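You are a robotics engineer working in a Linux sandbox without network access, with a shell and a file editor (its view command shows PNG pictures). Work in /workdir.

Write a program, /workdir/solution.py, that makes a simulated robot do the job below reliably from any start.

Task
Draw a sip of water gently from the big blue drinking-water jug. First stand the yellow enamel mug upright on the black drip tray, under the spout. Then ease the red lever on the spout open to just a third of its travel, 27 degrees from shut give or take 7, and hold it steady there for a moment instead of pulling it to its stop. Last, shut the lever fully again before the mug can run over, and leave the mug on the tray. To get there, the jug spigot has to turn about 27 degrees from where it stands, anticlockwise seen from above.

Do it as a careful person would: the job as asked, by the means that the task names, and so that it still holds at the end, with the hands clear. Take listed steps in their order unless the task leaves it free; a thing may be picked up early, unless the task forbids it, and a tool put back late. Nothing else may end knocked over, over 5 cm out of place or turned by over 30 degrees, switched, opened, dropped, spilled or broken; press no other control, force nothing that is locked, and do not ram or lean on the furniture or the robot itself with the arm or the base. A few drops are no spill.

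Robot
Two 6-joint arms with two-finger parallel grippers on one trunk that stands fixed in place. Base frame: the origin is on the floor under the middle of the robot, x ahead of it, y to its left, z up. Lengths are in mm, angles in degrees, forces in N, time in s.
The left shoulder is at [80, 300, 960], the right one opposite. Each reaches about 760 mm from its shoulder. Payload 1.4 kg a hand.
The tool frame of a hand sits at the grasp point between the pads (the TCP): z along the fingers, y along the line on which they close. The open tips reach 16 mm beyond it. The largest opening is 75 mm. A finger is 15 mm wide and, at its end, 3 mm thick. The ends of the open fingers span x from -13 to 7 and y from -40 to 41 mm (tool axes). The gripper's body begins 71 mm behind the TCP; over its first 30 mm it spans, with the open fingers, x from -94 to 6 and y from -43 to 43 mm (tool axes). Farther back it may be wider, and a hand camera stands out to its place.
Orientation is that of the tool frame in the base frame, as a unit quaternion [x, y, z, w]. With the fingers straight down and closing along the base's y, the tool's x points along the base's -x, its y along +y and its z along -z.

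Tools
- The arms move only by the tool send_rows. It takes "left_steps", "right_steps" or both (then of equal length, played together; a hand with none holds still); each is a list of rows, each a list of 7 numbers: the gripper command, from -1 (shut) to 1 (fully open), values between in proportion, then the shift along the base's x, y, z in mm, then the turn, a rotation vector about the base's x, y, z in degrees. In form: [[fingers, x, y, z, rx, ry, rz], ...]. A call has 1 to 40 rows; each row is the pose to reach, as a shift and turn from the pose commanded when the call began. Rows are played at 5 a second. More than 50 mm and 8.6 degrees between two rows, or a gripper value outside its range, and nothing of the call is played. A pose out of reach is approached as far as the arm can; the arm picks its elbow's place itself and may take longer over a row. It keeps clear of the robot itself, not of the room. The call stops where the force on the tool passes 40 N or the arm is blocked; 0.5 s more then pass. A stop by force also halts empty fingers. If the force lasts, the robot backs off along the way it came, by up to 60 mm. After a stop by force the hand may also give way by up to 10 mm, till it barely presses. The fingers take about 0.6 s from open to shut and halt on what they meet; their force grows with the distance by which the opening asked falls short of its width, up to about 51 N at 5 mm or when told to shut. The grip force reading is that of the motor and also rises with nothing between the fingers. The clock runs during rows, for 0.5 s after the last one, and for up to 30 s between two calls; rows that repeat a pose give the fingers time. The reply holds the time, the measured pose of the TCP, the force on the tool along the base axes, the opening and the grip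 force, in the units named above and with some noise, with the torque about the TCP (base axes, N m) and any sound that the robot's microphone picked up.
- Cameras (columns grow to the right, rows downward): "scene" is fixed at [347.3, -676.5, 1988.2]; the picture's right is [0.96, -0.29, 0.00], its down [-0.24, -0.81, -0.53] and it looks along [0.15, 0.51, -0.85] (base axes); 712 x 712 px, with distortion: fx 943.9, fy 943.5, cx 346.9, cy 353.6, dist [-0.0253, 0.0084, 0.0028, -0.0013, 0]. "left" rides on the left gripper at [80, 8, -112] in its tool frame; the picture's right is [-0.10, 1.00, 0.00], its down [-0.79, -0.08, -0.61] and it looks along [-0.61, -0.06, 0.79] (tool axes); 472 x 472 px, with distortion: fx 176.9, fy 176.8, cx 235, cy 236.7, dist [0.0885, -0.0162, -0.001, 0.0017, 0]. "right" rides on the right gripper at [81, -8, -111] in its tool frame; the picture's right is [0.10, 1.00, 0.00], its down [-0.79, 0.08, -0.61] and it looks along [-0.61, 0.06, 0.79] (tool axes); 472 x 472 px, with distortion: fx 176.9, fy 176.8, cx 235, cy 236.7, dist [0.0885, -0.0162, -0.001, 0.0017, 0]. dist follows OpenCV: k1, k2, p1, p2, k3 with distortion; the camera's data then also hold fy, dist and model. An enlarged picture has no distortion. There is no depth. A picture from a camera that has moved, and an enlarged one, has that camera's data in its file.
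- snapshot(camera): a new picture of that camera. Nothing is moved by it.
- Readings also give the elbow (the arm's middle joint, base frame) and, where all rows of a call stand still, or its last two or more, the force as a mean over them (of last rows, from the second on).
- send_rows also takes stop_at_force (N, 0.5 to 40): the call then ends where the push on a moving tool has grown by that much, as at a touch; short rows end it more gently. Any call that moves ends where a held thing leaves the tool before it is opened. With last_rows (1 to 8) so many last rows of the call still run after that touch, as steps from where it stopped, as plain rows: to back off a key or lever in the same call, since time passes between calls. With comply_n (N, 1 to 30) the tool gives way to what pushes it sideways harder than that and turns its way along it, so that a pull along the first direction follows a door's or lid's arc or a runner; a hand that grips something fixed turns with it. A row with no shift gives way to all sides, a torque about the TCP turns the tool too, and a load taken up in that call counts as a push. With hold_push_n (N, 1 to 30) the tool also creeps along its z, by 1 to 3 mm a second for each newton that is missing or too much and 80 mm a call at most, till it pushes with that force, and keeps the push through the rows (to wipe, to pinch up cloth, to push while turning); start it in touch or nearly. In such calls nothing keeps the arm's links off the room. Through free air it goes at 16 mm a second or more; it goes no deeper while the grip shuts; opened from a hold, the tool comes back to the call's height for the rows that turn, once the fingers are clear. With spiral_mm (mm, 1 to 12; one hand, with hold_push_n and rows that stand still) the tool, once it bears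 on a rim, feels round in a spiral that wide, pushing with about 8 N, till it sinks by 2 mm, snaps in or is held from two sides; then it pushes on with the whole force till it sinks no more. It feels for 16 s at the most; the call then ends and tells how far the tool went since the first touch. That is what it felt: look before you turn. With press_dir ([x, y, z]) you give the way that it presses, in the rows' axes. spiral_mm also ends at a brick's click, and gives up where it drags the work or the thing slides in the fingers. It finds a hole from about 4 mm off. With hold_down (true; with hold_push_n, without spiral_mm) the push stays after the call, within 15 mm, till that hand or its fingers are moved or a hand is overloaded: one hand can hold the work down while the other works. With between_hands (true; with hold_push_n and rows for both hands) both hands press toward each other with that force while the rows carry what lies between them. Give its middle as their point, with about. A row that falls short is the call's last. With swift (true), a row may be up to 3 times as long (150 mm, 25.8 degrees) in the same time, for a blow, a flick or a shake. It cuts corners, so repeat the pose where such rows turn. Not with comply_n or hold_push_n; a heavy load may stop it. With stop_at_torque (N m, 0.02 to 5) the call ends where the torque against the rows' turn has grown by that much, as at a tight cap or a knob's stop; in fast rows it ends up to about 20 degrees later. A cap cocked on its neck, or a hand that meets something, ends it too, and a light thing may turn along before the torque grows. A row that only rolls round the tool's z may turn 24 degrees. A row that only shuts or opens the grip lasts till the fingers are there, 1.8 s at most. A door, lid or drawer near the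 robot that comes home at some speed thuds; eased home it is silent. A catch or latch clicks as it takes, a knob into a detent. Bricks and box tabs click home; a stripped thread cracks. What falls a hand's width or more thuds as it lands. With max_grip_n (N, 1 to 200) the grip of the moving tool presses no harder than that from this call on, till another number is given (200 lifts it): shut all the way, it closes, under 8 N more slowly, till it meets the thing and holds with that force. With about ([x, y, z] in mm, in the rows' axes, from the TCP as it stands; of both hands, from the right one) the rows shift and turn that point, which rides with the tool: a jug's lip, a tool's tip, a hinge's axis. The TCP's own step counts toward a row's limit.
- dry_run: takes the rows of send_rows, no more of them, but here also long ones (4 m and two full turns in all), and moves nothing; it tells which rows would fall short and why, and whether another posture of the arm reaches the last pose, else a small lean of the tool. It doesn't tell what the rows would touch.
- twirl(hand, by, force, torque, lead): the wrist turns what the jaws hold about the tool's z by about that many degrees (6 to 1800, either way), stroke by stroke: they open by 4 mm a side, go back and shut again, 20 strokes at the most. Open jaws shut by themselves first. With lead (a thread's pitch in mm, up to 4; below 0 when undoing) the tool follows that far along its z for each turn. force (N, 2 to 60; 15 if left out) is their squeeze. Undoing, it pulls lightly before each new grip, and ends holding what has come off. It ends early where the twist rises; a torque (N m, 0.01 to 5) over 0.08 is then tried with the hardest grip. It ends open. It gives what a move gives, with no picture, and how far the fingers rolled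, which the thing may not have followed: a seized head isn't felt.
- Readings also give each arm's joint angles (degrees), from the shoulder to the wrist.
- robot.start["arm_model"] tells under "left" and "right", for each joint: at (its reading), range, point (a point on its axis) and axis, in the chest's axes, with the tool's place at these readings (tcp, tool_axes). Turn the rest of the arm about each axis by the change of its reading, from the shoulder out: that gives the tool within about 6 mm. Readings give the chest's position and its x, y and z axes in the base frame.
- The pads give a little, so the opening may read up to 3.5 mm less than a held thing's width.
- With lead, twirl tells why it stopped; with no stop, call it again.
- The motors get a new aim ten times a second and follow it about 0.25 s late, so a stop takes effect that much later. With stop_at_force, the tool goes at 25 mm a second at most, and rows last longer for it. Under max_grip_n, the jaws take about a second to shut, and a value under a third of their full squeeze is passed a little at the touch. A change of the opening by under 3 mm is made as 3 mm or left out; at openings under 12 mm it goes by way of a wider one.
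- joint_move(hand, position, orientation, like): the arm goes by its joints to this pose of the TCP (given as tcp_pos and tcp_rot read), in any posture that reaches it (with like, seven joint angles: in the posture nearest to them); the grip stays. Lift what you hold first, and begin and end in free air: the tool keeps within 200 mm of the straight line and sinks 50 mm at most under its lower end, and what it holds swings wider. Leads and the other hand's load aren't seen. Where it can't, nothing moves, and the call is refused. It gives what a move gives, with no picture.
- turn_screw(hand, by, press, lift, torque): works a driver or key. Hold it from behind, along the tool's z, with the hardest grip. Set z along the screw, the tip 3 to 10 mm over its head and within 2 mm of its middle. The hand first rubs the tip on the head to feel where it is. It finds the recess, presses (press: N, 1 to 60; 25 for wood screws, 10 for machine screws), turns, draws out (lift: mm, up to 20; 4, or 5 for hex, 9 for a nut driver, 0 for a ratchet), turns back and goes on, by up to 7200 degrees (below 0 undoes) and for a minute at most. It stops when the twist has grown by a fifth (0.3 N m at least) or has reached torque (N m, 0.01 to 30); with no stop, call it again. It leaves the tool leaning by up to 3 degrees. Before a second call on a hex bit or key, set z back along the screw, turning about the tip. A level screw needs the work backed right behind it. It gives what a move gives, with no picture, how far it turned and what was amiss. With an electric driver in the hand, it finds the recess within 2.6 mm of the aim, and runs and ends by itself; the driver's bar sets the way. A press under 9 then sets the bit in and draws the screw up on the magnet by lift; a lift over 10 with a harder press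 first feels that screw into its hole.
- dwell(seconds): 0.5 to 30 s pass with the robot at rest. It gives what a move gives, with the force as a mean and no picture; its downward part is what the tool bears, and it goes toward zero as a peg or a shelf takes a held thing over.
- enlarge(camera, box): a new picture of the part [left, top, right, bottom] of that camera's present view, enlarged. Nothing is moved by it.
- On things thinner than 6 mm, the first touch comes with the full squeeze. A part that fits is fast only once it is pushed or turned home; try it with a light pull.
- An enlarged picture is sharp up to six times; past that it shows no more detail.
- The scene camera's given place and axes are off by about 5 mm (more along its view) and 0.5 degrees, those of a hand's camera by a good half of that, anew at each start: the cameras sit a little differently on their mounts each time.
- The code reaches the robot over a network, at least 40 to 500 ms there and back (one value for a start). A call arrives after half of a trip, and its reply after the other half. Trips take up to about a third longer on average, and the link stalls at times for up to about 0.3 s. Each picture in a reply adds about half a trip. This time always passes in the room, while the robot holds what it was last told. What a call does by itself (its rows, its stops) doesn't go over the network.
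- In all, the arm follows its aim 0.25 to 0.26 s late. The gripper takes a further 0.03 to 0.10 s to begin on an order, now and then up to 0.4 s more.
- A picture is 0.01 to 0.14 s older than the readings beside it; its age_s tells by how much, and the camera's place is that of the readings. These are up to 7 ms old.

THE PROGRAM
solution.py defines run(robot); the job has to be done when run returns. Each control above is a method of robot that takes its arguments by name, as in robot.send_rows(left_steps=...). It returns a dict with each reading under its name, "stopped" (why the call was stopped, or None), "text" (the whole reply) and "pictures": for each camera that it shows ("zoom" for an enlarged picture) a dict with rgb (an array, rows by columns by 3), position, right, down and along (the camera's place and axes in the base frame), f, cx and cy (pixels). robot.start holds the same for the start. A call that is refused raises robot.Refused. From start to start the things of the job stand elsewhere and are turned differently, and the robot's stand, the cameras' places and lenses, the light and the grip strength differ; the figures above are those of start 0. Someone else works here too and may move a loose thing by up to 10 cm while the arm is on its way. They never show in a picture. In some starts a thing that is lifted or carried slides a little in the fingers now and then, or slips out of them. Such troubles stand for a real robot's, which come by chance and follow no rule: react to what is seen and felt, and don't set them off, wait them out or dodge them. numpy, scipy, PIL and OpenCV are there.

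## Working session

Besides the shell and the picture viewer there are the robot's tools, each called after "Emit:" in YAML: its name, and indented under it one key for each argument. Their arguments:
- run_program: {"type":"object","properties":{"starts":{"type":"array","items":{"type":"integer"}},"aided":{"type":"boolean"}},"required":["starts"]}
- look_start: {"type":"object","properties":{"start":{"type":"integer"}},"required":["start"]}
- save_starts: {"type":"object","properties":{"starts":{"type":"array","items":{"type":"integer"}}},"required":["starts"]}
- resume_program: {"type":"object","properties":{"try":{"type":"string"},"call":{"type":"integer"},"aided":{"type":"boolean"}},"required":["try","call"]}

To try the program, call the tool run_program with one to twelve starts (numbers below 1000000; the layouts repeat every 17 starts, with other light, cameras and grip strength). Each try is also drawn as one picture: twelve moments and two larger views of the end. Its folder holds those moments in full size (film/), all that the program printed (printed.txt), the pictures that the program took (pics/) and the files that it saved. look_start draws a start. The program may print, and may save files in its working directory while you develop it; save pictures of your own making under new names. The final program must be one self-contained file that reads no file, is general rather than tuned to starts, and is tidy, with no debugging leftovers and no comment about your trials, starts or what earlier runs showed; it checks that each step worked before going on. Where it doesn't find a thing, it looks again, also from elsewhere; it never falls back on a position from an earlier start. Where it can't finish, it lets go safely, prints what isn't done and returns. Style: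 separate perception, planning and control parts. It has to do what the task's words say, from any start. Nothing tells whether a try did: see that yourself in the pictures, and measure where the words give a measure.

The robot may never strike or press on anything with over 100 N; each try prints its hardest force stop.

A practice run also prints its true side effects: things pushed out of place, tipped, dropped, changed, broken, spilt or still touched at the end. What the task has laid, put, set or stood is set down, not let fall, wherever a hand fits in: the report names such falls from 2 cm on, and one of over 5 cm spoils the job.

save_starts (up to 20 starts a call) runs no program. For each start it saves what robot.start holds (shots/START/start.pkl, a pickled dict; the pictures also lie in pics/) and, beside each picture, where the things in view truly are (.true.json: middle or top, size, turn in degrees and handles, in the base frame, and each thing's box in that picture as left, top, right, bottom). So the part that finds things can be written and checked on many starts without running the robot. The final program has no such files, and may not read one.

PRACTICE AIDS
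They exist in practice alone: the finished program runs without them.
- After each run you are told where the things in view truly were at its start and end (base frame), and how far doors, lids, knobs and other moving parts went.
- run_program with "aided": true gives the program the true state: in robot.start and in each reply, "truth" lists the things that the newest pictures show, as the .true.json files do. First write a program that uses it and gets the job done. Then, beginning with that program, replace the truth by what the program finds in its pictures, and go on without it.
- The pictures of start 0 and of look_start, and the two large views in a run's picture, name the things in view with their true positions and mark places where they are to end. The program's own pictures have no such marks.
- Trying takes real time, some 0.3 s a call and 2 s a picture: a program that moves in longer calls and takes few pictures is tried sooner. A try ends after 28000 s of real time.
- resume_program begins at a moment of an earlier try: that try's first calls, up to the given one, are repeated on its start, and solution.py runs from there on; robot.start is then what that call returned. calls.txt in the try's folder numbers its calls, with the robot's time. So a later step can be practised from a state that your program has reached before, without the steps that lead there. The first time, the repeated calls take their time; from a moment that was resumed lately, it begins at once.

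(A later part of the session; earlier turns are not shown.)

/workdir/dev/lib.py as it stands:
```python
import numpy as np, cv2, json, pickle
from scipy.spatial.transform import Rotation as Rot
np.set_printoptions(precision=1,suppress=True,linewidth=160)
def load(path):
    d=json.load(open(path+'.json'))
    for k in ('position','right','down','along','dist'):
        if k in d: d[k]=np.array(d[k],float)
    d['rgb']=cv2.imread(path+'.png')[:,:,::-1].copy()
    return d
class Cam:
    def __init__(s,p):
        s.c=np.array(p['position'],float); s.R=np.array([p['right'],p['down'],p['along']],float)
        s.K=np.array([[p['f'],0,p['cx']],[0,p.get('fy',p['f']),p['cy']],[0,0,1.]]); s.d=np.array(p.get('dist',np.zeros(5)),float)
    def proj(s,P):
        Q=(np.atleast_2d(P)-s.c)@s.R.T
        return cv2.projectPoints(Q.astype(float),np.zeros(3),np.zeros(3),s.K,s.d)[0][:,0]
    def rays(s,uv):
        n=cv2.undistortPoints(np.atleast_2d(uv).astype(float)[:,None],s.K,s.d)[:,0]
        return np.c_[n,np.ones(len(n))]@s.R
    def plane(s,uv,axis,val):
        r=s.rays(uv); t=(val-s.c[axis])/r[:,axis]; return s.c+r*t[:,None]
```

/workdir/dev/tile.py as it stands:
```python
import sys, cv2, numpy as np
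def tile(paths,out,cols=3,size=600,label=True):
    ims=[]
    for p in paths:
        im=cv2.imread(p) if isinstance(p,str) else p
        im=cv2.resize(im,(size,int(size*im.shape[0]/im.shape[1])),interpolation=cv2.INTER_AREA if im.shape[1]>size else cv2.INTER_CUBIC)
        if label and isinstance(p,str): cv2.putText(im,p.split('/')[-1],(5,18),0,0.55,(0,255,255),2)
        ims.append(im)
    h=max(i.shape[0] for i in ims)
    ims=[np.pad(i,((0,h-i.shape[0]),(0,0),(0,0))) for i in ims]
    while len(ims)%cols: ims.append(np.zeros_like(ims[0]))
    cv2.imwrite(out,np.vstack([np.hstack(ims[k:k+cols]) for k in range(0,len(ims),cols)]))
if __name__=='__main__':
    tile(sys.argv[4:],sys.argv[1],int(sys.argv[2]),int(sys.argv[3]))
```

```bash
cd /workdir; cat >> dev/lib.py <<'EOF'
def tool(az, tilt):
    return Rot.from_euler('yz',[-tilt,az],degrees=True).as_matrix()@np.diag([-1.,1,-1])
class Arm:
    def __init__(s,start,side):
        m=start['arm_model'][side]; use=[i for i,a in enumerate(m['axis']) if np.linalg.norm(a)>.5]; s.use=use
        ch=np.array(start['chest position'])
        s.q0=np.array(m['at'])[use]; s.lim=np.array(m['range'])[use]; s.pt=np.array(m['point'])[use]+ch
        s.ax=np.array(m['axis'])[use]; s.ax/=np.linalg.norm(s.ax,axis=1)[:,None]
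        s.p0=np.array(m['tcp'])+ch; s.R0=Rot.from_matrix(np.array(m['tool_axes']).T).as_matrix()
    def frames(s,q):
        q=np.atleast_2d(q); n=len(q); R=np.tile(np.eye(3),(n,1,1)); t=np.zeros((n,3)); out=[]
        for j in range(6):
            Rj=Rot.from_rotvec(np.radians(q[:,j]-s.q0[j])[:,None]*s.ax[j]).as_matrix()
            t=t+np.einsum('nij,nj->ni',R,s.pt[j]-Rj@s.pt[j]); R=R@Rj; out.append((R,t))
        return out
    def fk(s,q):
        R,t=s.frames(q)[-1]; return R@s.p0+t,R@s.R0
    def ik(s,P,Rg,q=None,it=30):
        P=np.atleast_2d(P); Rg=Rg.reshape(-1,3,3); q=np.tile(s.q0 if q is None else q,(len(P),1)) if q is None or np.ndim(q)==1 else q.copy()
        for _ in range(it):
            F=s.frames(q); R,t=F[-1]; p=R@s.p0+t
            e=np.c_[P-p,200*Rot.from_matrix(Rg@(R@s.R0).transpose(0,2,1)).as_rotvec()]
            J=np.zeros((len(P),6,6))
            for j,(Rj,tj) in enumerate(F):
                a=Rj@s.ax[j]; J[:,:3,j]=np.cross(a,p-(Rj@s.pt[j]+tj)); J[:,3:,j]=200*a
            dq=np.degrees(np.linalg.solve(J.transpose(0,2,1)@J+100*np.eye(6),np.einsum('nij,ni->nj',J,e)[...,None])[...,0])
            dq*=np.minimum(1,25/np.abs(dq).max(1).clip(1e-9))[:,None]
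            q=np.clip(q+dq,s.lim[:,0],s.lim[:,1])
        return q,np.linalg.norm(e,axis=1)
def truth(i):
    T=json.load(open(f'shots/{i}/pics/000_scene.true.json'))['things']
    m=[t for t in T if t['name']=='enamel mug'][0]; tr=[t for t in T if t['name']=='drip tray'][0]
    y=np.radians(m['yaw']); c=np.array(m['centre'][:2])-19.5*np.array([np.cos(y),np.sin(y)])
    return c,m['yaw'],np.array(tr['top'][:2])
EOF
python3 - <<'EOF'
import sys; sys.path.insert(0,'dev')
from lib import *
s=pickle.load(open('shots/0/start.pkl','rb'))
arms={k:Arm(s,k) for k in ('left','right')}
azs=np.arange(-90,91,10)
def reach(a,c,tilt,side):
    R=np.array([tool(z,tilt) for z in azs]); P=np.array([c[0],c[1],872])+side*40*R[:,:,1]
    q,e=a.ik(P,R); m=np.minimum(q-a.lim[:,0],a.lim[:,1]-q).min(1)
    ok=(e<1)&(m>4)&(q[:,2]<165)
    return ''.join('#' if o else '.' for o in ok),q
for i in range(17):
    m,y,t=truth(i); print(i,m,y,t)
for t in ([725,-60],[725,-10],[675,-60],[675,40],[475,-10]):
  for k,a in arms.items():
    for side in (1,-1):
        print(t,k[0],side,' '.join(f'{tl}:'+reach(a,t,tl,side)[0] for tl in (40,50,60,70)))
print(reach(arms['right'],[725,-10],65,-1)[1][8:14])
EOF
```

```text
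0 [580.6 142.7] -74.0 [725. -60.]
1 [517.  124.7] -121.0 [675. -10.]
2 [508.  115.6] 128.0 [675.  40.]
3 [620.4 216.3] 106.0 [675.  40.]
4 [284.8  72.1] 156.0 [475. -10.]
5 [585.  125.8] -105.0 [625. -60.]
6 [503.1  63.5] 151.0 [675. -10.]
7 [429.1  55.7] 158.0 [625. -10.]
8 [454.4  70.6] 97.0 [675. -10.]
9 [311.6 136.7] -5.0 [475. -10.]
10 [535.4  86.1] 153.0 [725. -10.]
11 [543.5 172.5] -64.0 [725. -10.]
12 [450.5 151.2] 126.0 [625. -10.]
13 [588.5 150.7] 1.0 [675. -60.]
14 [520.  173.4] -167.0 [725. -10.]
15 [473.6 153.8] 80.0 [575. -10.]
16 [487.7 178.5] 89.0 [725. -10.]
[725, -60] l 1 40:................... 50:................... 60:................... 70:...................
[725, -60] l -1 40:................... 50:................... 60:................... 70:...................
[725, -60] r 1 40:................... 50:................... 60:...........####.... 70:.........########..
[725, -60] r -1 40:................... 50:................... 60:........####....... 70:......########.....
[725, -10] l 1 40:................... 50:................... 60:................... 70:......#####........
[725, -10] l -1 40:................... 50:................... 60:................... 70:...#####...........
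[725, -10] r 1 40:................... 50:................... 60:................... 70:..........######...
[725, -10] r -1 40:................... 50:................... 60:................... 70:.......######......
[675, -60] l 1 40:................... 50:................... 60:......####......... 70:....#######........
[675, -60] l -1 40:................... 50:................... 60:...####............ 70:.########..........
[675, -60] r 1 40:................... 50:..........#######.. 60:........##########. 70:.......###########.
[675, -60] r -1 40:................... 50:.......######...... 60:......#########.... 70:.....###########...
[675, 40] l 1 40:................... 50:......######....... 60:....#########...... 70:...###########.....
[675, 40] l -1 40:................... 50:...#####........... 60:..########......... 70:.##########........
[675, 40] r 1 40:................... 50:................... 60:...........######.. 70:..........########.
[675, 40] r -1 40:................... 50:................... 60:........######..... 70:.......########....
[475, -10] l 1 40:###############.... 50:###############.... 60:##############..... 70:##############.....
[475, -10] l -1 40:#############...... 50:#############...... 60:#############...... 70:#############......
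[475, -10] r 1 40:......############# 50:......############# 60:......############# 70:......#############
[475, -10] r -1 40:....############### 50:....############### 60:....############### 70:.....##############
[[ 27.4  78.5  23.6  18.2 123.4  17.9]
 [ 25.1  72.5  36.6   8.1 112.6  11.2]
 [ 22.8  71.6  38.8   5.1 101.6   5.5]
 [ 20.5  73.9  34.5   6.6  90.4   0.2]
 [ 18.4  84.1  13.8  17.5  79.5  -5. ]
 [ 16.5  87.3   7.3  21.8  68.9 -10.3]]
```

```bash
cd /workdir; python3 - <<'EOF'
import sys; sys.path.insert(0,'dev')
from lib import *
def S(i): 
    s=pickle.load(open(f'shots/{i}/start.pkl','rb')); return s,Cam(s['pictures']['scene'])
s,c=S(2)
for z in (850,875,900): print(z,c.plane([[1424+7-1424,273],[1558-1424,248],[1657-1424,670]],2,z).tolist())
s,c=S(12)
for z in (850,875,900): print(z,c.plane([[190,283],[165,280]],2,z).tolist())
s,c=S(13)
for z in (850,875,900): print(z,c.plane([[1028-712,233],[1085-712,200],[1300-712,365]],2,z).tolist())
# overlay sphere model
s,c=S(12); im=cv2.resize(s['pictures']['scene']['rgb'][:,:,::-1],None,fx=2,fy=2,interpolation=cv2.INTER_CUBIC)
def box(x,y,z): return np.array([[a,b,d] for a in x for b in y for d in z],float)
for side in ('left','right'):
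    p=np.array(s[side+'_tcp_pos']); R=Rot.from_quat(s[side+'_tcp_rot']).as_matrix()
    for B,col in ((box((-13,7),(-40,41),(16,16)),(0,0,255)),(box((-94,6),(-43,43),(-71,-101)),(0,255,0)),(box((68,92),(-4,20) if side=='left' else (-20,4),(-123,-99)),(255,0,0)),(box((-139,-82),(-35,35),(-131,-205)),(0,255,255))):
        uv=c.proj(p+B@R.T)*2+.5
        for a in range(8):
            for b in (1,2,4):
                if not a&b: cv2.line(im,tuple(uv[a].astype(int)),tuple(uv[a|b].astype(int)),col,1)
cv2.imwrite('dev/t.png',im[150:1424,0:1000])
EOF
```

```text
850 [[-85.60744761724612, 457.38982780154686, 850.0], [165.8039703698019, 443.644304693806, 850.0], [153.3798683199038, -431.7490118178159, 850.0]]
875 [[-80.81747854385861, 434.4329324360707, 875.0], [166.25596894855474, 420.92458102940884, 875.0], [154.04623818117955, -439.36428872067654, 875.0]]
900 [[-76.0275094704711, 411.4760370705943, 900.0], [166.70796752730755, 398.20485736501166, 900.0], [154.71260804245526, -446.97956562353704, 900.0]]
850 [[169.80076486838658, 440.33134932542896, 850.0], [130.30465311453963, 444.1493352555689, 850.0]]
875 [[185.24734590045182, 396.58503114153893, 875.0], [147.30399840803943, 400.2529154074965, 875.0]]
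900 [[200.69392693251712, 352.8387129576489, 900.0], [164.30334370153918, 356.35649555942416, 900.0]]
850 [[143.01537937014552, -439.1635830279403, 850.0], [-0.1569160416173645, -459.06032976342857, 850.0], [125.42575775588591, 46.56650865212612, 850.0]]
875 [[173.50253280060247, -404.45081675754165, 875.0], [35.56467345975784, -423.6201305179099, 875.0], [156.5559947493092, 63.52078955838067, 875.0000000000001]]
900 [[203.9896862310593, -369.7380504871432, 900.0], [71.28626296113316, -388.1799312723911, 900.0], [187.6862317427324, 80.47507046463511, 900.0]]
```

View /workdir/dev/t.png

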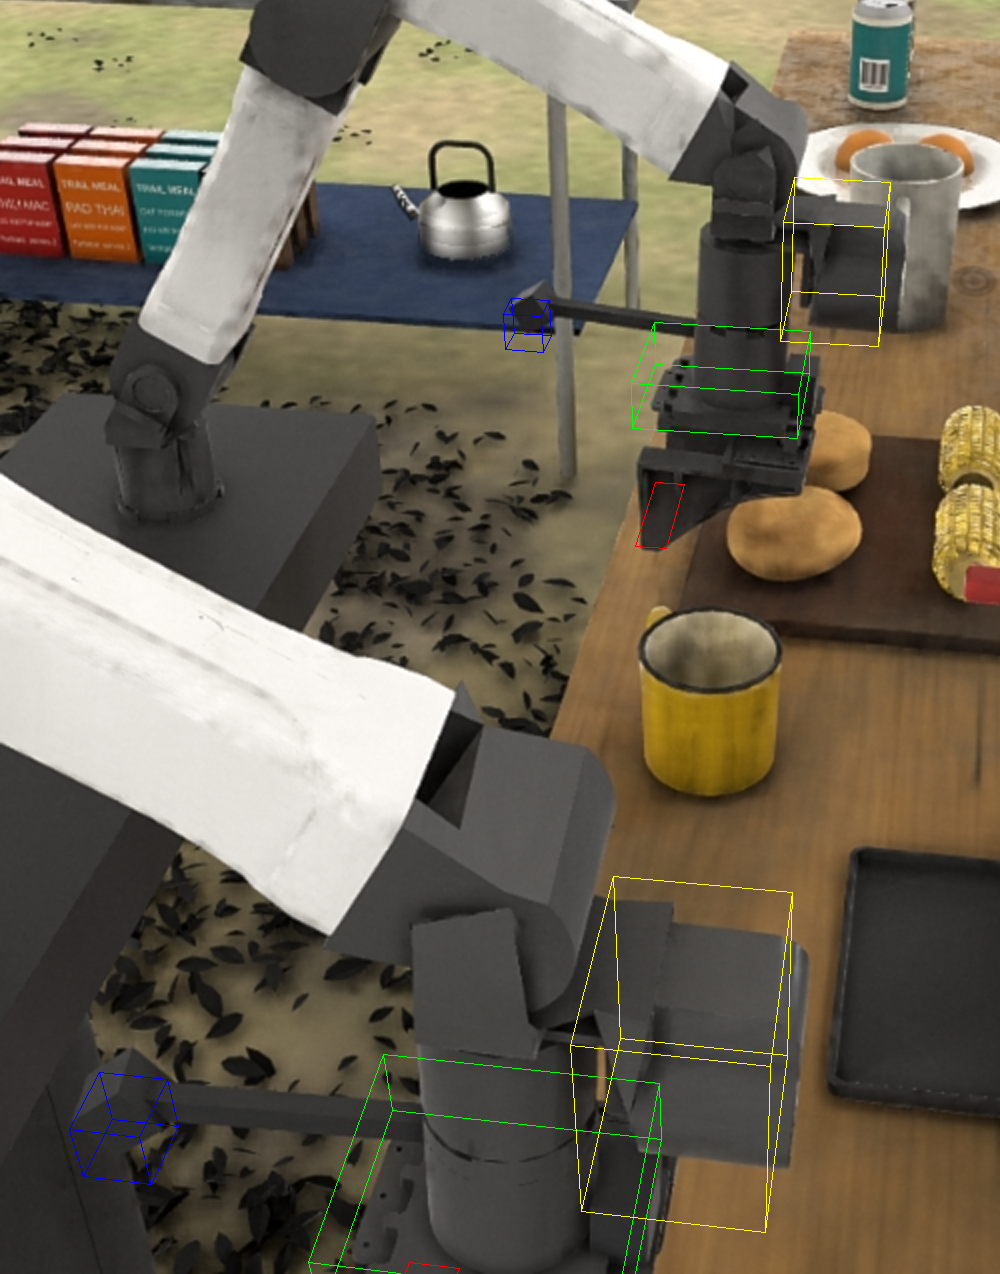

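```bash
cd /workdir; cat > dev/proto1.py <<'EOF'
class Hand:
    def __init__(s,robot,side):
        s.robot=robot; s.side=side; s.arm=Arm(robot.start,side); s.r=robot.start; s.g=1.0
    @property
    def p(s): return np.array(s.r[s.side+'_tcp_pos'])
    @property
    def R(s): return Rot.from_quat(s.r[s.side+'_tcp_rot']).as_matrix()
    @property
    def q(s): return np.array(s.r[s.side+'_joint angles'])[s.arm.use]
    def send(s,rows,**kw):
        s.r=s.robot.send_rows(**{s.side+'_steps':[[float(v) for v in r] for r in rows]},**kw)
        for k in s.r:
            if 'reach' in k or 'short' in k: print('   !!',k,s.r[k])
        if s.r['stopped']: print('   !! stopped',s.r['stopped'])
    def go(s,p,R,g=None,step=30,ang=6,**kw):
        if g is not None: s.g=g
        d=p-s.p; rv=Rot.from_matrix(R@s.R.T).as_rotvec(degrees=True)
        n=int(max(1,np.ceil(np.linalg.norm(d)/step),np.ceil(np.linalg.norm(rv)/ang)))
        s.send([[s.g,*(d*k/n),*(rv*k/n)] for k in range(1,n+1)],**kw)
        print('  go',p,'err',s.p-p,Rot.from_matrix(s.R@R.T).as_rotvec(degrees=True),'F',s.r[s.side+'_ft_force'],'t',s.r['clock'],'q',s.q)
    def grip(s,g,**kw):
        s.g=g; s.send([[g,0,0,0,0,0,0]]*2,**kw); print('  grip',s.r[s.side+'_width'],s.r[s.side+'_finger_force'])
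def th(r,name):
    for t in r['truth']:
        if t['name']==name: return t
def mug(robot):
    m=th(robot.snapshot(camera='scene'),'enamel mug')
    if m is None: return None
    y=np.radians(m['yaw']); c=np.array(m['centre'])-19.5*np.array([np.cos(y),np.sin(y),0]); print('  MUG',c,m['yaw'],'tilt',m['tilt'],m['foot_top_z']); return c,m['yaw']
def run(robot):
    hands={k:Hand(robot,k) for k in ('left','right')}
    m,yaw=mug(robot); t=np.array(th(robot.start,'drip tray')['top'])
    TILT=68; ZG=878
    best=None
    for k,h in hands.items():
      for side in (1,-1):
        sel=[]
        for c in (m,t):
            azs=np.arange(-70,71,5); R=np.array([tool(z,TILT) for z in azs]); P=np.array([c[0],c[1],ZG])+side*38*R[:,:,1]
            q,e=h.arm.ik(P,R); sc=np.minimum(np.minimum(q-h.arm.lim[:,0],h.arm.lim[:,1]-q).min(1),30)-100*(e>1)-0.1*abs(q[:,4]-90)
            if c is m: sc-=100*(abs((azs+side*90-yaw+180)%360-180)<70)
            i=sc.argmax(); sel.append((sc[i],P[i],R[i],azs[i]))
        sc=min(sel[0][0],sel[1][0])
        if best is None or sc>best[0]: best=(sc,k,side,sel)
    sc,k,side,((_,P1,R1,a1),(_,P2,R2,a2))=best; h=hands[k]; print(sc,k,side,a1,a2)
    up=np.array([0,0,1.]); back=lambda R:-np.array([R[0,2],R[1,2],0])/np.hypot(R[0,2],R[1,2])
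    h.go(h.p+90*up,tool(0,20),g=0.1)
    h.go(P1+60*up+50*back(R1),R1); h.go(P1+60*up+50*back(R1),R1)
    robot.snapshot(camera=k)
    h.go(P1+30*up+10*back(R1),R1); h.go(P1+30*up+10*back(R1),R1)
    robot.snapshot(camera=k)
    h.go(P1,R1,step=8);h.go(P1,R1)
    robot.snapshot(camera=k); mug(robot)
    h.grip(-1); mug(robot); robot.snapshot(camera=k)
    h.go(P1+30*up,R1,step=8); mug(robot); robot.snapshot(camera=k)
    h.go(P2+30*up+40*back(R2),R2,step=15); mug(robot); robot.snapshot(camera=k)
    h.go(P2+20*up,R2,step=10); mug(robot); robot.snapshot(camera=k)
    h.go(P2+3*up,R2,step=5); mug(robot)
    h.grip(-0.2); mug(robot)
    h.go(P2+25*up+20*back(R2),R2,step=10); h.go(P2+50*up+120*back(R2),R2); mug(robot)
    sp=th(robot.start,'jug spigot'); piv=np.array(sp['pivot'])+[0,0,6]
    R=tool(0,80); P=piv-[38,0,0]
    h.go(P-[90,0,0],R,g=0.2);h.go(P-[90,0,0],R); robot.snapshot(camera=k)
    h.go(P-[40,0,0],R);h.go(P-[40,0,0],R); robot.snapshot(camera=k); robot.enlarge(camera=k,box=[156,80,316,240])
    h.go(P,R,step=10);h.go(P,R); robot.snapshot(camera=k); robot.enlarge(camera=k,box=[156,130,316,290])
    h.grip(-1,max_grip_n=20)
    print('lever',th(robot.snapshot(camera='scene'),'jug spigot')['now']); robot.enlarge(camera=k,box=[156,130,316,290])
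    p0,R0=h.p,h.R
    for a in (10,20,27,27,27,27,15,0,-3):
        Rz=Rot.from_euler('z',a,degrees=True).as_matrix()
        h.go(piv+Rz@(p0-piv),Rz@R0,ang=2.5)
        r=robot.snapshot(camera=k); tt=th(r,'jug spigot'); print('asked',a,'lever',tt and tt['now'], [x for x in h.r if 'sound' in x or 'hear' in x])
    print(h.r['text'])
    h.grip(0.2); h.go(P-[90,0,0],R); r=robot.snapshot(camera='scene'); print(r['truth'])
EOF
cat dev/lib.py dev/proto1.py > solution.py
```

```text
(no output)
```

Emit:
run_program:
  starts: [1,10]
  aided: true

```text
start 1: the program ran to its end; ended at 49 s after 66 calls; force stops 0; side effects: none; picture: runs/003_start1/film.png
truly, at the start (base frame, mm): enamel mug middle [507.0, 108.0, 840.0], turned -121.0 degrees; drip tray top [675.0, -10.0, 804.0], turned -90.0 degrees; jug spigot middle [662.0, -10.0, 1048.0], turned to 0.0 degrees (shut 0.0, open 80.0); burger bun middle [529.0, 355.0, 835.0]; burger bun middle [530.0, 470.0, 835.0]; bread board middle [580.0, 410.0, 807.0], turned -90.0 degrees; corn cob middle [650.0, 355.0, 838.0], turned -90.0 degrees; corn cob middle [650.0, 470.0, 838.0], turned -90.0 degrees; drip tray middle [675.0, -10.0, 806.0], turned -90.0 degrees
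truly, at the end (base frame, mm): enamel mug middle [655.0, -12.0, 844.0], turned -136.0 degrees; drip tray top [684.0, -15.0, 804.0], turned -91.0 degrees; jug spigot middle [662.0, -10.0, 1048.0], turned to -0.0 degrees (shut 0.0, open 80.0); burger bun middle [529.0, 355.0, 835.0]; burger bun middle [530.0, 470.0, 835.0]; bread board middle [580.0, 410.0, 807.0], turned -90.0 degrees; corn cob middle [650.0, 355.0, 838.0], turned -90.0 degrees; drip tray middle [684.0, -15.0, 806.0], turned -91.0 degrees; corn cob middle [650.0, 470.0, 838.0], turned -90.0 degrees; water jug middle [881.0, -10.0, 1193.0], turned -90.0 degrees
truly, parts that move: jug spigot turns from 0 (shut) to 80 (open) degrees: 0 at the start, 0 to 25.6 on the way, -0 at the end
3 lever -0.0 []
clock: 46.4
left_tcp_pos: [397.6, 299.3, 884.6]
left_tcp_rot: [0.005, 1.0, 0.003, 0.001]
left_ft_force: [0.4, 0.9, -0.7]
left_ft_torque: [0.0, 0.0, 0.01]
left_width: 74.9
left_finger_force: 0.0
left_joint angles: [0.3, 26.8, 0.0, 93.3, 59.8, 90.3, -0.3]
left_elbow: [199.0, 299.1, 1196.2]
right_tcp_pos: [650.1, -10.7, 1048.9]
right_tcp_rot: [0.011, 0.764, -0.019, 0.645]
right_ft_force: [-8.7, -5.5, 0.6]
right_ft_torque: [-0.11, -0.09, 0.37]
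right_width: 16.8
right_finger_force: 22.0
right_joint angles: [34.4, 43.4, 0.0, 64.0, -5.4, 126.2, 6.3]
right_elbow: [226.1, -186.1, 1151.7]
right joints allow a turn about the tool's z of: [110.0, -120.0]
chest position: [-0.1, 0.1, 960.0]
chest axes: [[1.0, 0.0, 0.0002], [0.0, 1.0, 0.0001], [-0.0002, -0.0001, 1.0]]
  grip 44.6 0.1
  go [ 557.  -10. 1048.] err [ 4.8  5.6 -7.7] [0.3 0.2 0.7] F [5.7, 5.0, 0.4] t 49.0 q [ 40.3  26.5  92.6 -16.  128.7   8.6]
[{'name': 'enamel mug', 'centre': [655.0, -12.0, 844.0], 'size': [119.0, 80.0, 80.0], 'yaw': -136.0, 'tilt': 0, 'foot_top_z': [804.0, 884.0], 'handles': [[618.0, -49.0, 850.0]]}, {'name': 'drip tray', 'top': [684.0, -15.0, 804.0], 'size': [150.0, 150.0], 'yaw': -91.0}, {'name': 'jug spigot', 'centre': [662.0, -10.0, 1048.0], 'handles': [[650.0, -10.0, 1048.0]], 'moves': 'turns', 'axis': [0.0, 0.0, 1.0], 'pivot': [685.0, -10.0, 1042.0], 'now': -0.0, 'shut_open': [0.0, 80.0]}, {'name': 'burger bun', 'centre': [529.0, 355.0, 835.0], 'corners': [[569.0, 380.0, 836.0], [502.0, 392.0, 831.0], [488.0, 337.0, 831.0], [548.0, 313.0, 838.0]], 'top_z': 857.0}, {'name': 'burger bun', 'centre': [530.0, 470.0, 835.0], 'corners': [[574.0, 474.0, 840.0], [526.0, 516.0, 835.0], [483.0, 467.0, 835.0], [534.0, 424.0, 849.0]], 'top_z': 857.0}, {'name': 'bread board', 'centre': [580.0, 410.0, 807.0], 'size': [260.0, 240.0, 14.0], 'yaw': -90.0, 'tilt': 0, 'foot_top_z': [800.0, 814.0]}, {'name': 'corn cob', 'centre': [650.0, 355.0, 838.0], 'size': [86.0, 47.0, 47.0], 'yaw': -90.0, 'tilt': 0, 'foot_top_z': [814.0, 861.0]}, {'name': 'drip tray', 'centre': [684.0, -15.0, 806.0], 'size': [170.0, 170.0, 12.0], 'yaw': -91.0, 'tilt': 0, 'foot_top_z': [800.0, 812.0]}, {'name': 'corn cob', 'centre': [650.0, 470.0, 838.0], 'size': [86.0, 47.0, 47.0],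 'yaw': -90.0, 'tilt': 0, 'foot_top_z': [814.0, 861.0]}, {'name': 'water jug', 'centre': [881.0, -10.0, 1193.0], 'size': [290.0, 431.0, 410.0], 'yaw': -90.0, 'tilt': 0, 'foot_top_z': [988.0, 1398.0], 'handles': [[1073.0, -110.0, 1238.0]]}]

start 10: the program ran to its end; ended at 49 s after 66 calls; force stops 0; side effects: none; picture: runs/003_start10/film.png
truly, at the start (base frame, mm): enamel mug middle [518.0, 95.0, 840.0], turned 153.0 degrees; drip tray top [725.0, -10.0, 804.0], turned -90.0 degrees; jug spigot middle [712.0, -10.0, 1048.0], turned to 0.0 degrees (shut 0.0, open 80.0); burger bun middle [579.0, 355.0, 835.0]; burger bun middle [580.0, 470.0, 835.0]; bread board middle [630.0, 410.0, 807.0], turned -90.0 degrees; corn cob middle [700.0, 355.0, 838.0], turned -90.0 degrees; corn cob middle [700.0, 470.0, 838.0], turned -90.0 degrees; drip tray middle [725.0, -10.0, 806.0], turned -90.0 degrees
truly, at the end (base frame, mm): enamel mug middle [726.0, -6.0, 844.0], turned 108.0 degrees; drip tray top [725.0, -10.0, 804.0], turned -90.0 degrees; jug spigot middle [712.0, -11.0, 1048.0], turned to 0.1 degrees (shut 0.0, open 80.0); burger bun middle [579.0, 355.0, 835.0]; drip tray middle [725.0, -10.0, 806.0], turned -90.0 degrees; burger bun middle [580.0, 470.0, 835.0]; bread board middle [630.0, 410.0, 807.0], turned -90.0 degrees; corn cob middle [700.0, 355.0, 838.0], turned -90.0 degrees; corn cob middle [700.0, 470.0, 838.0], turned -90.0 degrees; water jug middle [930.0, -10.0, 1193.0], turned -90.0 degrees
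truly, parts that move: jug spigot turns from 0 (shut) to 80 (open) degrees: 0 at the start, 0 to 26.4 on the way, 0.1 at the end
sked -3 lever -0.0 []
clock: 46.1
left_tcp_pos: [397.7, 299.4, 884.9]
left_tcp_rot: [0.004, 1.0, 0.003, 0.002]
left_ft_force: [-0.9, -1.1, -0.3]
left_ft_torque: [-0.01, 0.0, 0.0]
left_width: 75.0
left_finger_force: 0.1
left_joint angles: [0.3, 26.8, 0.0, 93.2, 59.8, 90.3, -0.2]
left_elbow: [199.0, 298.9, 1195.8]
right_tcp_pos: [694.3, -8.6, 1047.2]
right_tcp_rot: [0.018, 0.773, -0.02, 0.634]
right_ft_force: [-5.2, -4.8, -0.1]
right_ft_torque: [0.05, -0.14, 0.51]
right_width: 17.0
right_finger_force: 20.2
right_joint angles: [32.0, 58.8, 0.0, 34.9, 9.9, 124.4, 7.3]
right_elbow: [268.0, -170.0, 1096.9]
right joints allow a turn about the tool's z of: [110.0, -20.0]
chest position: [0.0, -0.2, 960.1]
chest axes: [[1.0, 0.0, -0.0001], [0.0, 1.0, 0.0], [0.0001, 0.0, 1.0]]
  grip 45.0 0.1
  go [ 607.  -10. 1048.] err [  1.8  -4.8 -11.9] [-1.3  1.4 -0.9] F [8.1, 5.2, 1.4] t 48.6 q [ 36.3  34.5  79.9 -10.1 126.6   7.4]
[{'name': 'enamel mug', 'centre': [726.0, -6.0, 844.0], 'size': [119.0, 80.0, 80.0], 'yaw': 108.0, 'tilt': 0, 'foot_top_z': [804.0, 884.0], 'handles': [[710.0, 44.0, 850.0]]}, {'name': 'drip tray', 'top': [725.0, -10.0, 804.0], 'size': [150.0, 150.0], 'yaw': -90.0}, {'name': 'jug spigot', 'centre': [712.0, -11.0, 1048.0], 'handles': [[700.0, -11.0, 1048.0]], 'moves': 'turns', 'axis': [0.0, 0.0, 1.0], 'pivot': [735.0, -10.0, 1042.0], 'now': 0.1, 'shut_open': [0.0, 80.0]}, {'name': 'burger bun', 'centre': [579.0, 355.0, 835.0], 'corners': [[619.0, 380.0, 836.0], [552.0, 392.0, 831.0], [538.0, 337.0, 831.0], [598.0, 313.0, 838.0]], 'top_z': 857.0}, {'name': 'drip tray', 'centre': [725.0, -10.0, 806.0], 'size': [170.0, 170.0, 12.0], 'yaw':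 -90.0, 'tilt': 0, 'foot_top_z': [800.0, 812.0]}, {'name': 'burger bun', 'centre': [580.0, 470.0, 835.0], 'corners': [[624.0, 474.0, 840.0], [576.0, 516.0, 835.0], [533.0, 467.0, 835.0], [584.0, 424.0, 849.0]], 'top_z': 857.0}, {'name': 'bread board', 'centre': [630.0, 410.0, 807.0], 'size': [260.0, 240.0, 14.0], 'yaw': -90.0, 'tilt': 0, 'foot_top_z': [800.0, 814.0]}, {'name': 'corn cob', 'centre': [700.0, 355.0, 838.0], 'size': [86.0, 47.0, 47.0], 'yaw': -90.0, 'tilt': 0, 'foot_top_z': [814.0, 861.0]}, {'name': 'corn cob', 'centre': [700.0, 470.0, 838.0], 'size': [86.0, 47.0, 47.0], 'yaw': -90.0, 'tilt': 0, 'foot_top_z': [814.0, 861.0]}, {'name': 'water jug', 'centre': [930.0, -10.0, 1193.0], 'size': [290.0, 431.0, 410.0], 'yaw': -90.0, 'tilt': 0, 'foot_top_z': [988.0, 1398.0], 'handles': [[1123.0, -110.0, 1238.0]]}]
```

```bash
cd /workdir; for r in 003_start1 003_start10; do grep -E "^ *(go|MUG|grip|asked|lever|!!|[0-9-])" runs/$r/printed.txt | cut -c1-170; echo; done
```

```text
  MUG [517.  124.7 840. ] -121.0 tilt 0 [800.0, 880.0]
29.817606786448117 right 1 45 30
  go [ 395.7 -297.6  974.1] err [ 1.   0.5 -0.9] [-0.   0.3  0.2] F [4.5, -0.7, 0.6] t 1.6 q [  0.5   5.4 100.3  54.6  90.    0.2]
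  go [454.8 116.2 938. ] err [-1.7 -5.2  1. ] [ 0.3  0.6 -0.7] F [-6.6, -6.2, 0.7] t 5.0 q [ 46.8  27.7 105.2 -20.7  92.2   1.4]
  go [454.8 116.2 938. ] err [ 0.3 -0.7 -0.2] [ 0.1 -0.3  0.1] F [-5.1, -6.0, 0.2] t 5.9 q [ 47.   28.7 104.5 -21.4  91.9   0.5]
  go [483.1 144.5 908. ] err [0.3 2.2 4.3] [ 0.2 -0.6 -0. ] F [-6.4, -7.3, 0.9] t 7.0 q [ 47.   39.4  93.5 -21.5  91.8   0.5]
  go [483.1 144.5 908. ] err [0.4 1.7 1.5] [ 0.  -0.3  0.3] F [-2.2, -2.8, 1.3] t 7.7 q [ 46.9  39.7  93.4 -21.3  91.6   0.4]
  go [490.2 151.6 878. ] err [-1.3  0.8 -3. ] [-0.4  0.3  0.2] F [-4.2, -4.7, 1.4] t 9.4 q [ 46.9  45.2  91.8 -24.5  91.7   0.6]
  go [490.2 151.6 878. ] err [ 0.1  1.1 -0.4] [ 0.1 -0.1  0.1] F [-1.6, -0.8, 1.5] t 10.2 q [ 46.8  45.2  91.9 -25.1  91.6   0.6]
  MUG [517.  124.7 840. ] -121.0 tilt 0 [800.0, 880.0]
  grip 4.6 59.5
  MUG [510.8 131.9 840. ] -120.0 tilt 1 [799.0, 881.0]
  go [490.2 151.6 908. ] err [ -4.2  -4.4 -25. ] [-1.9  2.   0.1] F [3.3, 3.1, -5.6] t 13.2 q [ 46.8  43.2  91.2 -19.8  91.5   0.7]
  MUG [503.8 126.9 842. ] -120.0 tilt 3 [799.0, 885.0]
  go [621.4   2.9 908. ] err [-0.8  2.6 15.4] [ 0.9 -0.8 -0.2] F [-4.1, -2.6, -0.7] t 16.8 q [ 28.2  42.8  85.2 -17.3  88.4  -0.2]
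  MUG [634.8 -19.2 883. ] -135.0 tilt 4 [838.0, 929.0]
  go [656.   22.9 898. ] err [-0.4  0.6 -0.8] [ 0.4  0.  -0.3] F [-12.1, -4.9, -0.4] t 18.6 q [ 28.1  54.3  69.4 -11.8  88.3  -0.3]
  MUG [668.8  -1.2 857. ] -135.0 tilt 4 [813.0, 902.0]
  go [656.   22.9 881. ] err [0.5 0.9 3.7] [-0.3  0.3  0. ] F [-6.8, -4.1, 0.9] t 20.2 q [ 28.1  55.7  69.3 -12.7  88.2  -0.8]
  MUG [669.8  -1.2 845. ] -135.0 tilt 3 [802.0, 889.0]
  grip 30.4 0.1
  MUG [669.    1.5 844. ] -136.0 tilt 0 [804.0, 884.0]
  go [638.7  12.9 903. ] err [ 3.9  0.8 -6.2] [-0.1 -0.3  0.1] F [7.5, 4.1, -1.6] t 22.8 q [ 27.9  50.6  76.7 -15.5  88.1  -1. ]
  go [552.1 -37.1 928. ] err [1.  0.5 1.4] [ 0.  -0.5 -0. ] F [5.9, 4.2, -0.6] t 24.1 q [ 27.5  27.  109.5 -24.8  87.8  -1.1]
  MUG [669.    1.5 844. ] -136.0 tilt 0 [804.0, 884.0]
  go [ 557.  -10. 1048.] err [-1.5 -4.3  8.4] [ 0.1 -0.9  0.2] F [-6.7, -6.1, -1.5] t 26.0 q [ 40.1  23.5  94.3 -16.  129.3   7.6]
  go [ 557.  -10. 1048.] err [ 0.9 -0.4 -0.5] [ 0.1  0.1 -0.1] F [-6.0, -5.8, -2.2] t 26.8 q [ 40.3  25.   93.  -14.8 129.6   8.6]
  go [ 607.  -10. 1048.] err [-2.   1.3  2.2] [ 0.6 -0.  -0.2] F [-7.0, -6.0, -1.3] t 27.9 q [ 36.8  33.3  80.2 -11.1 126.3   8. ]
  go [ 607.  -10. 1048.] err [-0.1  1.9 -0.1] [-0.4  0.1  0.3] F [-1.1, -0.2, 0.8] t 28.7 q [ 36.7  33.8  79.8 -11.1 125.8   7. ]
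  go [ 647.  -10. 1048.] err [-0.2 -0.4  1.1] [ 0.  -0.  -0.4] F [-11.0, -8.6, -2.1] t 30.4 q [ 34.   41.8  66.7  -6.5 123.8   6.8]
  go [ 647.  -10. 1048.] err [0.2 0.1 1. ] [-0.  -0.1 -0.2] F [-7.7, -4.0, -0.7] t 31.2 q [ 34.   41.8  66.7  -6.5 123.5   6.6]
  grip 16.2 15.9
lever -0.0
  go [ 650.1  -18.6 1048.8] err [ 0.1 -0.7  0.2] [-0.3 -0.1 -1.7] F [3.5, 4.3, 2.6] t 36.1 q [ 30.8  38.4  73.  -10.8 112.3   3. ]
asked 10 lever 6.7 []
  go [ 652.1  -24.5 1048.8] err [-0.5 -3.  -0.4] [-0.4  0.4 -0.1] F [-1.7, 0.8, 2.7] t 37.8 q [ 26.4  35.9  76.7 -12.2  96.5   0.3]
asked 20 lever 18.1 []
  go [ 654.1  -28.4 1048.8] err [-1.7 -1.6 -0.3] [-0.5  0.8  0.6] F [-6.6, -3.6, 1.8] t 39.1 q [ 23.6  35.7  76.7 -11.7  86.2  -1.4]
asked 27 lever 25.6 []
  go [ 654.1  -28.4 1048.8] err [-1.8 -1.4 -0.3] [-0.4  0.8  0.5] F [-6.2, -3.6, 2.7] t 40.0 q [ 23.7  35.7  76.8 -11.8  86.3  -1.4]
asked 27 lever 25.6 []
  go [ 654.1  -28.4 1048.8] err [-1.6 -1.3 -0.4] [-0.3  0.5  0.3] F [-7.8, -5.0, 4.9] t 40.8 q [ 23.7  35.7  76.9 -12.2  86.5  -1.3]
asked 27 lever 25.5 []
  go [ 654.1  -28.4 1048.8] err [-1.4 -1.2 -0.6] [-0.3  0.4  0.2] F [-12.0, -7.2, 4.4] t 41.7 q [ 23.8  35.8  77.1 -12.5  86.6  -1.3]
asked 27 lever 25.5 []
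  go [ 650.9  -21.6 1048.8] err [-0.2  0.2 -0.8] [-0.6 -1.2 -0.9] F [-13.3, -6.7, 1.9] t 43.4 q [ 29.   36.9  76.5 -14.2 104.9   0.8]
asked 15 lever 12.3 []
  go [ 649.1  -12.4 1048.8] err [ 1.1  1.  -0.5] [-0.9 -0.7 -0.2] F [-13.9, -8.7, -0.9] t 45.3 q [ 33.9  42.4  66.6  -8.  123.9   4.6]
asked 0 lever -0.0 []
  go [ 649.   -10.5 1048.8] err [ 1.1 -0.2  0.1] [-0.2 -0.2  0.6] F [-8.7, -5.5, 0.6] t 46.4 q [ 34.4  43.4  64.   -5.4 126.2   6.3]
asked -3 lever -0.0 []
  grip 44.6 0.1
  go [ 557.  -10. 1048.] err [ 4.8  5.6 -7.7] [0.3 0.2 0.7] F [5.7, 5.0, 0.4] t 49.0 q [ 40.3  26.5  92.6 -16.  128.7   8.6]

  MUG [535.4  86.1 840. ] 153.0 tilt 0 [800.0, 880.0]
29.934486226728286 right -1 35 20
  go [ 397.  -302.6  974.2] err [ 1.3 -0.6 -0.5] [-0.1  0.3 -0. ] F [1.7, 1.2, -1.0] t 1.8 q [-0.5  5.8 99.7 54.8 89.9 -0.5]
  go [516.2  26.3 938. ] err [-2.9 -4.6  1.2] [ 0.2  0.3 -0.2] F [-4.9, -5.0, 0.3] t 4.7 q [ 35.5  25.3 109.1 -22.2  90.4   0.5]
  go [516.2  26.3 938. ] err [ 0.2  1.5 -0.8] [0.3 0.1 0.2] F [-3.1, -3.3, 0.6] t 5.5 q [ 35.8  26.6 107.8 -22.5  90.5   0.5]
  go [549.   49.3 908. ] err [0.3 1.7 1.7] [ 0.3 -0.   0. ] F [-6.4, -3.8, 0.8] t 6.5 q [ 35.8  37.2  97.7 -23.   90.7   0.5]
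  go [549.   49.3 908. ] err [0.8 1.6 2.3] [ 0.1 -0.3 -0. ] F [-2.5, -1.7, -1.7] t 7.3 q [ 35.8  37.2  97.7 -23.2  90.9   0.3]
  go [557.2  55.  878. ] err [-1.3 -0.   1.6] [ 0.2 -0.3 -0.1] F [-5.2, -3.0, 1.0] t 8.9 q [ 35.8  42.2  97.  -27.5  90.8   0.3]
  go [557.2  55.  878. ] err [ 1.3 -0.4  0.8] [-0.  -0.1  0.1] F [-0.7, -0.1, 0.7] t 9.7 q [ 35.6  42.6  96.2 -26.9  90.5   0. ]
  MUG [536.4  87.1 840. ] 153.0 tilt 0 [800.0, 880.0]
  grip 7.5 57.3
  MUG [538.3  82.3 843. ] 160.0 tilt 4 [799.0, 887.0]
  go [557.2  55.  908. ] err [ -4.8  -3.3 -25.6] [-1.9  2.1  0.1] F [0.0, 0.2, -2.8] t 12.8 q [ 35.7  41.   95.3 -21.5  90.6   0. ]
  MUG [529.3  76.3 843. ] 160.0 tilt 4 [799.0, 887.0]
  go [700.4 -59.4 908. ] err [-2.2  2.1  9. ] [-0.7 -0.2  0.4] F [-13.0, -4.9, -0.4] t 16.4 q [21.1 53.9 65.4 -7.4 90.8 -0.4]
  MUG [688.4 -21.  876. ] 142.0 tilt 6 [831.0, 921.0]
  go [738.  -45.7 898. ] err [1.8 1.5 0.8] [ 0.2 -0.  -0.1] F [-17.2, -6.1, -0.8] t 18.3 q [20.8 70.1 38.3  3.5 90.8  0.5]
  MUG [730.4  -8.  859. ] 142.0 tilt 7 [814.0, 903.0]
  go [738.  -45.7 881. ] err [3.7 1.8 8. ] [ 0.8 -1.6 -0. ] F [15.3, 6.9, -0.3] t 19.8 q [20.7 70.1 41.9 -1.8 90.5  0.5]
  MUG [733.4  -7.  848. ] 142.0 tilt 8 [802.0, 894.0]
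  grip 29.6 0.1
  MUG [739.3  -7.3 844. ] 133.0 tilt 0 [804.0, 884.0]
  go [719.2 -52.5 903. ] err [-1.4 -0.5 -9.8] [-0.1  1.2  0.1] F [14.1, 6.5, -0.8] t 22.4 q [20.6 62.  54.6 -3.4 90.3  0.5]
  go [625.2 -86.8 928. ] err [ 2.7 -1.2  4.2] [-0.   0.3 -0.3] F [6.8, 4.0, -1.3] t 23.7 q [ 20.6  35.7  94.1 -17.4  90.6   0.4]
  MUG [732.  -24.5 844. ] 108.0 tilt 0 [804.0, 884.0]
  go [ 607.  -10. 1048.] err [ 0.1 -4.1  3.5] [-0.5 -0.8  0.2] F [-6.8, -5.8, -2.1] t 25.5 q [ 36.3  32.8  81.3 -12.7 125.6   6.3]
  go [ 607.  -10. 1048.] err [ 0.1 -0.8  7.7] [ 0.7 -0.6 -0.3] F [-3.6, -5.8, -1.1] t 26.2 q [ 36.5  33.1  79.9 -11.4 126.1   7.6]
  go [ 657.  -10. 1048.] err [-1.7  4.2  0.4] [-0.1 -0.   0.1] F [-10.5, -6.0, -2.0] t 27.3 q [ 33.8  44.3  62.5  -5.  123.3   6.5]
  go [ 657.  -10. 1048.] err [0.1 1.5 0.6] [-0.1 -0.   0.1] F [-5.1, -1.7, 0.0] t 28.1 q [ 33.5  44.3  62.6  -5.1 122.9   6.4]
  go [ 697.  -10. 1048.] err [-1.3  0.3 -1.2] [0.1 0.2 0.1] F [-16.4, -7.3, -4.0] t 29.6 q [ 31.2  55.3  42.9   3.6 120.6   6.1]
  go [ 697.  -10. 1048.] err [ 0.1 -1.2 -0.1] [ 0.1  0.1 -0.1] F [-5.2, -2.0, -1.3] t 30.4 q [ 31.   55.5  42.4   3.8 120.5   6. ]
  grip 16.5 16.7
lever 1.0
  go [ 698.   -16.5 1046.9] err [1.5 1.3 0.9] [-0.3 -1.  -0.3] F [5.5, 4.5, 2.2] t 35.6 q [ 28.1  50.8  52.   -2.9 108.2   2.2]
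asked 10 lever 9.0 []
  go [ 699.7  -22.9 1046.9] err [2.1 1.6 1.5] [-0.2 -0.9  0.6] F [7.4, 4.5, 1.4] t 37.2 q [24.4 48.7 55.8 -4.9 93.8 -0.2]
asked 20 lever 19.9 []
  go [ 701.5  -27.1 1046.9] err [2.  2.4 1. ] [ 0.3 -1.2 -0.3] F [10.8, 6.1, -0.4] t 38.5 q [22.2 48.5 56.5 -5.9 85.5 -1.4]
asked 27 lever 26.1 []
  go [ 701.5  -27.1 1046.9] err [2.  2.  1.1] [ 0.3 -1.2  0. ] F [7.1, 6.8, 0.0] t 39.4 q [22.  48.5 56.5 -5.8 84.9 -1.4]
asked 27 lever 26.4 []
  go [ 701.5  -27.1 1046.9] err [1.5 1.6 1.5] [ 0.3 -1.   0.2] F [12.0, 7.1, 0.5] t 40.2 q [22.  48.4 56.2 -5.1 85.  -1.4]
asked 27 lever 26.4 []
  go [ 701.5  -27.1 1046.9] err [1.3 1.2 1.2] [ 0.1 -0.5  0.1] F [6.2, 5.5, 0.1] t 41.1 q [22.  48.5 55.9 -4.5 84.9 -1.4]
asked 27 lever 26.3 []
  go [ 698.7  -19.7 1046.9] err [-0.1  0.2  1. ] [1.6 0.6 2.2] F [1.3, 0.4, -0.2] t 42.8 q [25.4 48.6 55.1 -3.1 97.6  2.8]
asked 15 lever 16.9 []
  go [ 697.4  -10.  1046.9] err [-2.6  1.5  0.4] [3.  2.3 1. ] F [-4.9, -4.8, -0.1] t 44.9 q [ 30.6  56.   39.4   8.9 118.2   9.5]
asked 0 lever 0.4 []
  go [ 697.5   -8.  1046.9] err [-3.2 -0.6  0.3] [-0.   1.  -0.2] F [-5.2, -4.8, -0.1] t 46.1 q [ 32.   58.8  34.9   9.9 124.4   7.3]
asked -3 lever -0.0 []
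  grip 45.0 0.1
  go [ 607.  -10. 1048.] err [  1.8  -4.8 -11.9] [-1.3  1.4 -0.9] F [8.1, 5.2, 1.4] t 48.6 q [ 36.3  34.5  79.9 -10.1 126.6   7.4]
```

View /workdir/runs/003_start1/film.png

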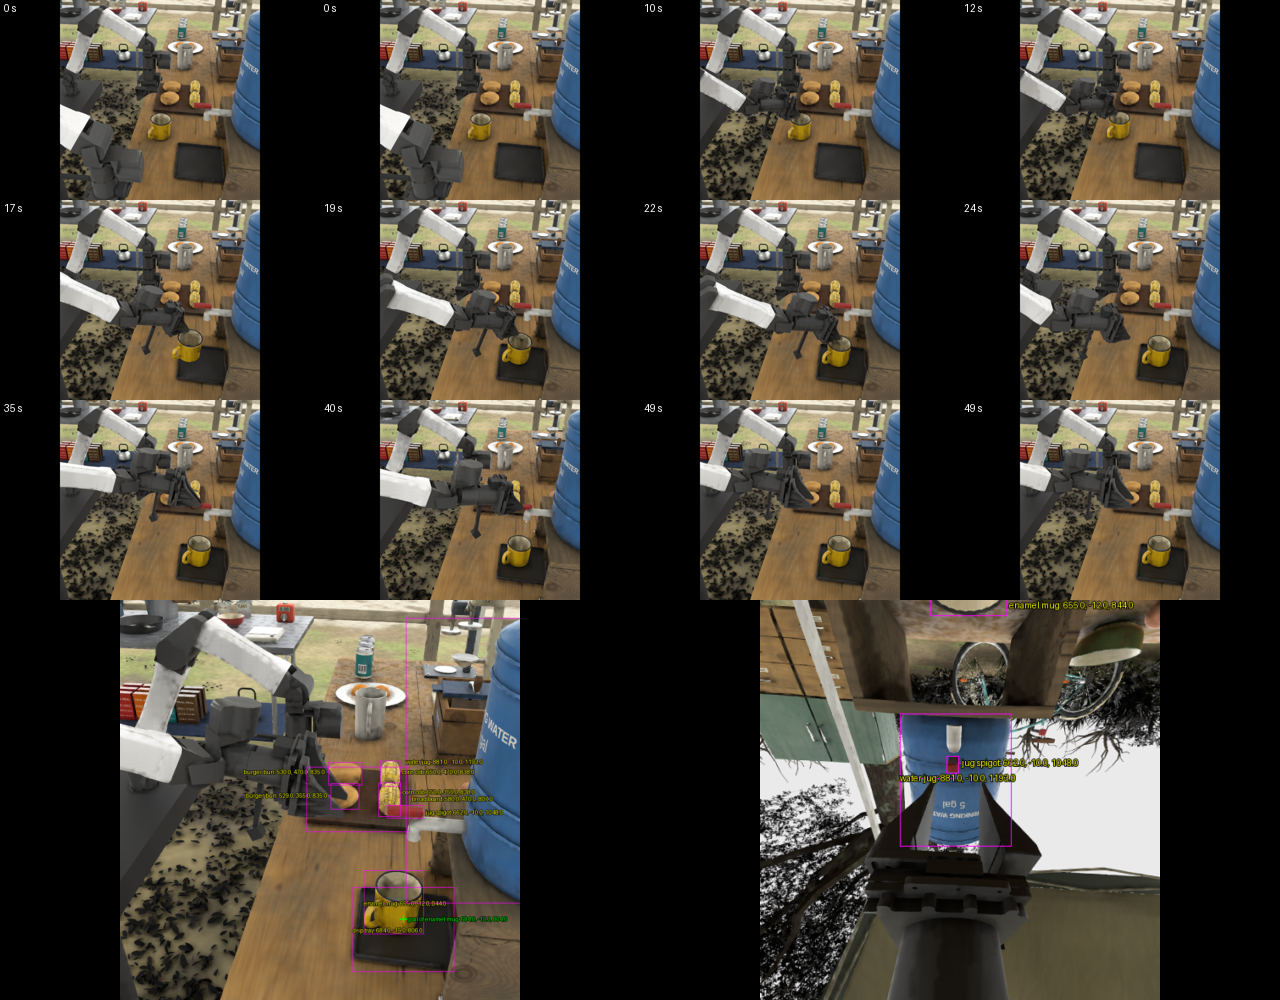

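```bash
cd /workdir; P=runs/003_start10/pics; ls $P/*right.png $P/*zoom.png | xargs -n1 basename | tr '\n' ' '; python3 dev/tile.py dev/t.png 4 472 $(ls $P/*right.png $P/*zoom.png | sort | sed -n '2,15p;18p;19p')
```

```text
000_right.png 006_right.png 009_right.png 012_right.png 016_right.png 019_right.png 022_right.png 025_right.png 035_right.png 038_right.png 039_zoom.png 043_right.png 044_zoom.png 047_zoom.png 049_right.png 051_right.png 053_right.png 056_right.png 058_right.png 060_right.png 062_right.png 065_right.png 067_right.png 
```

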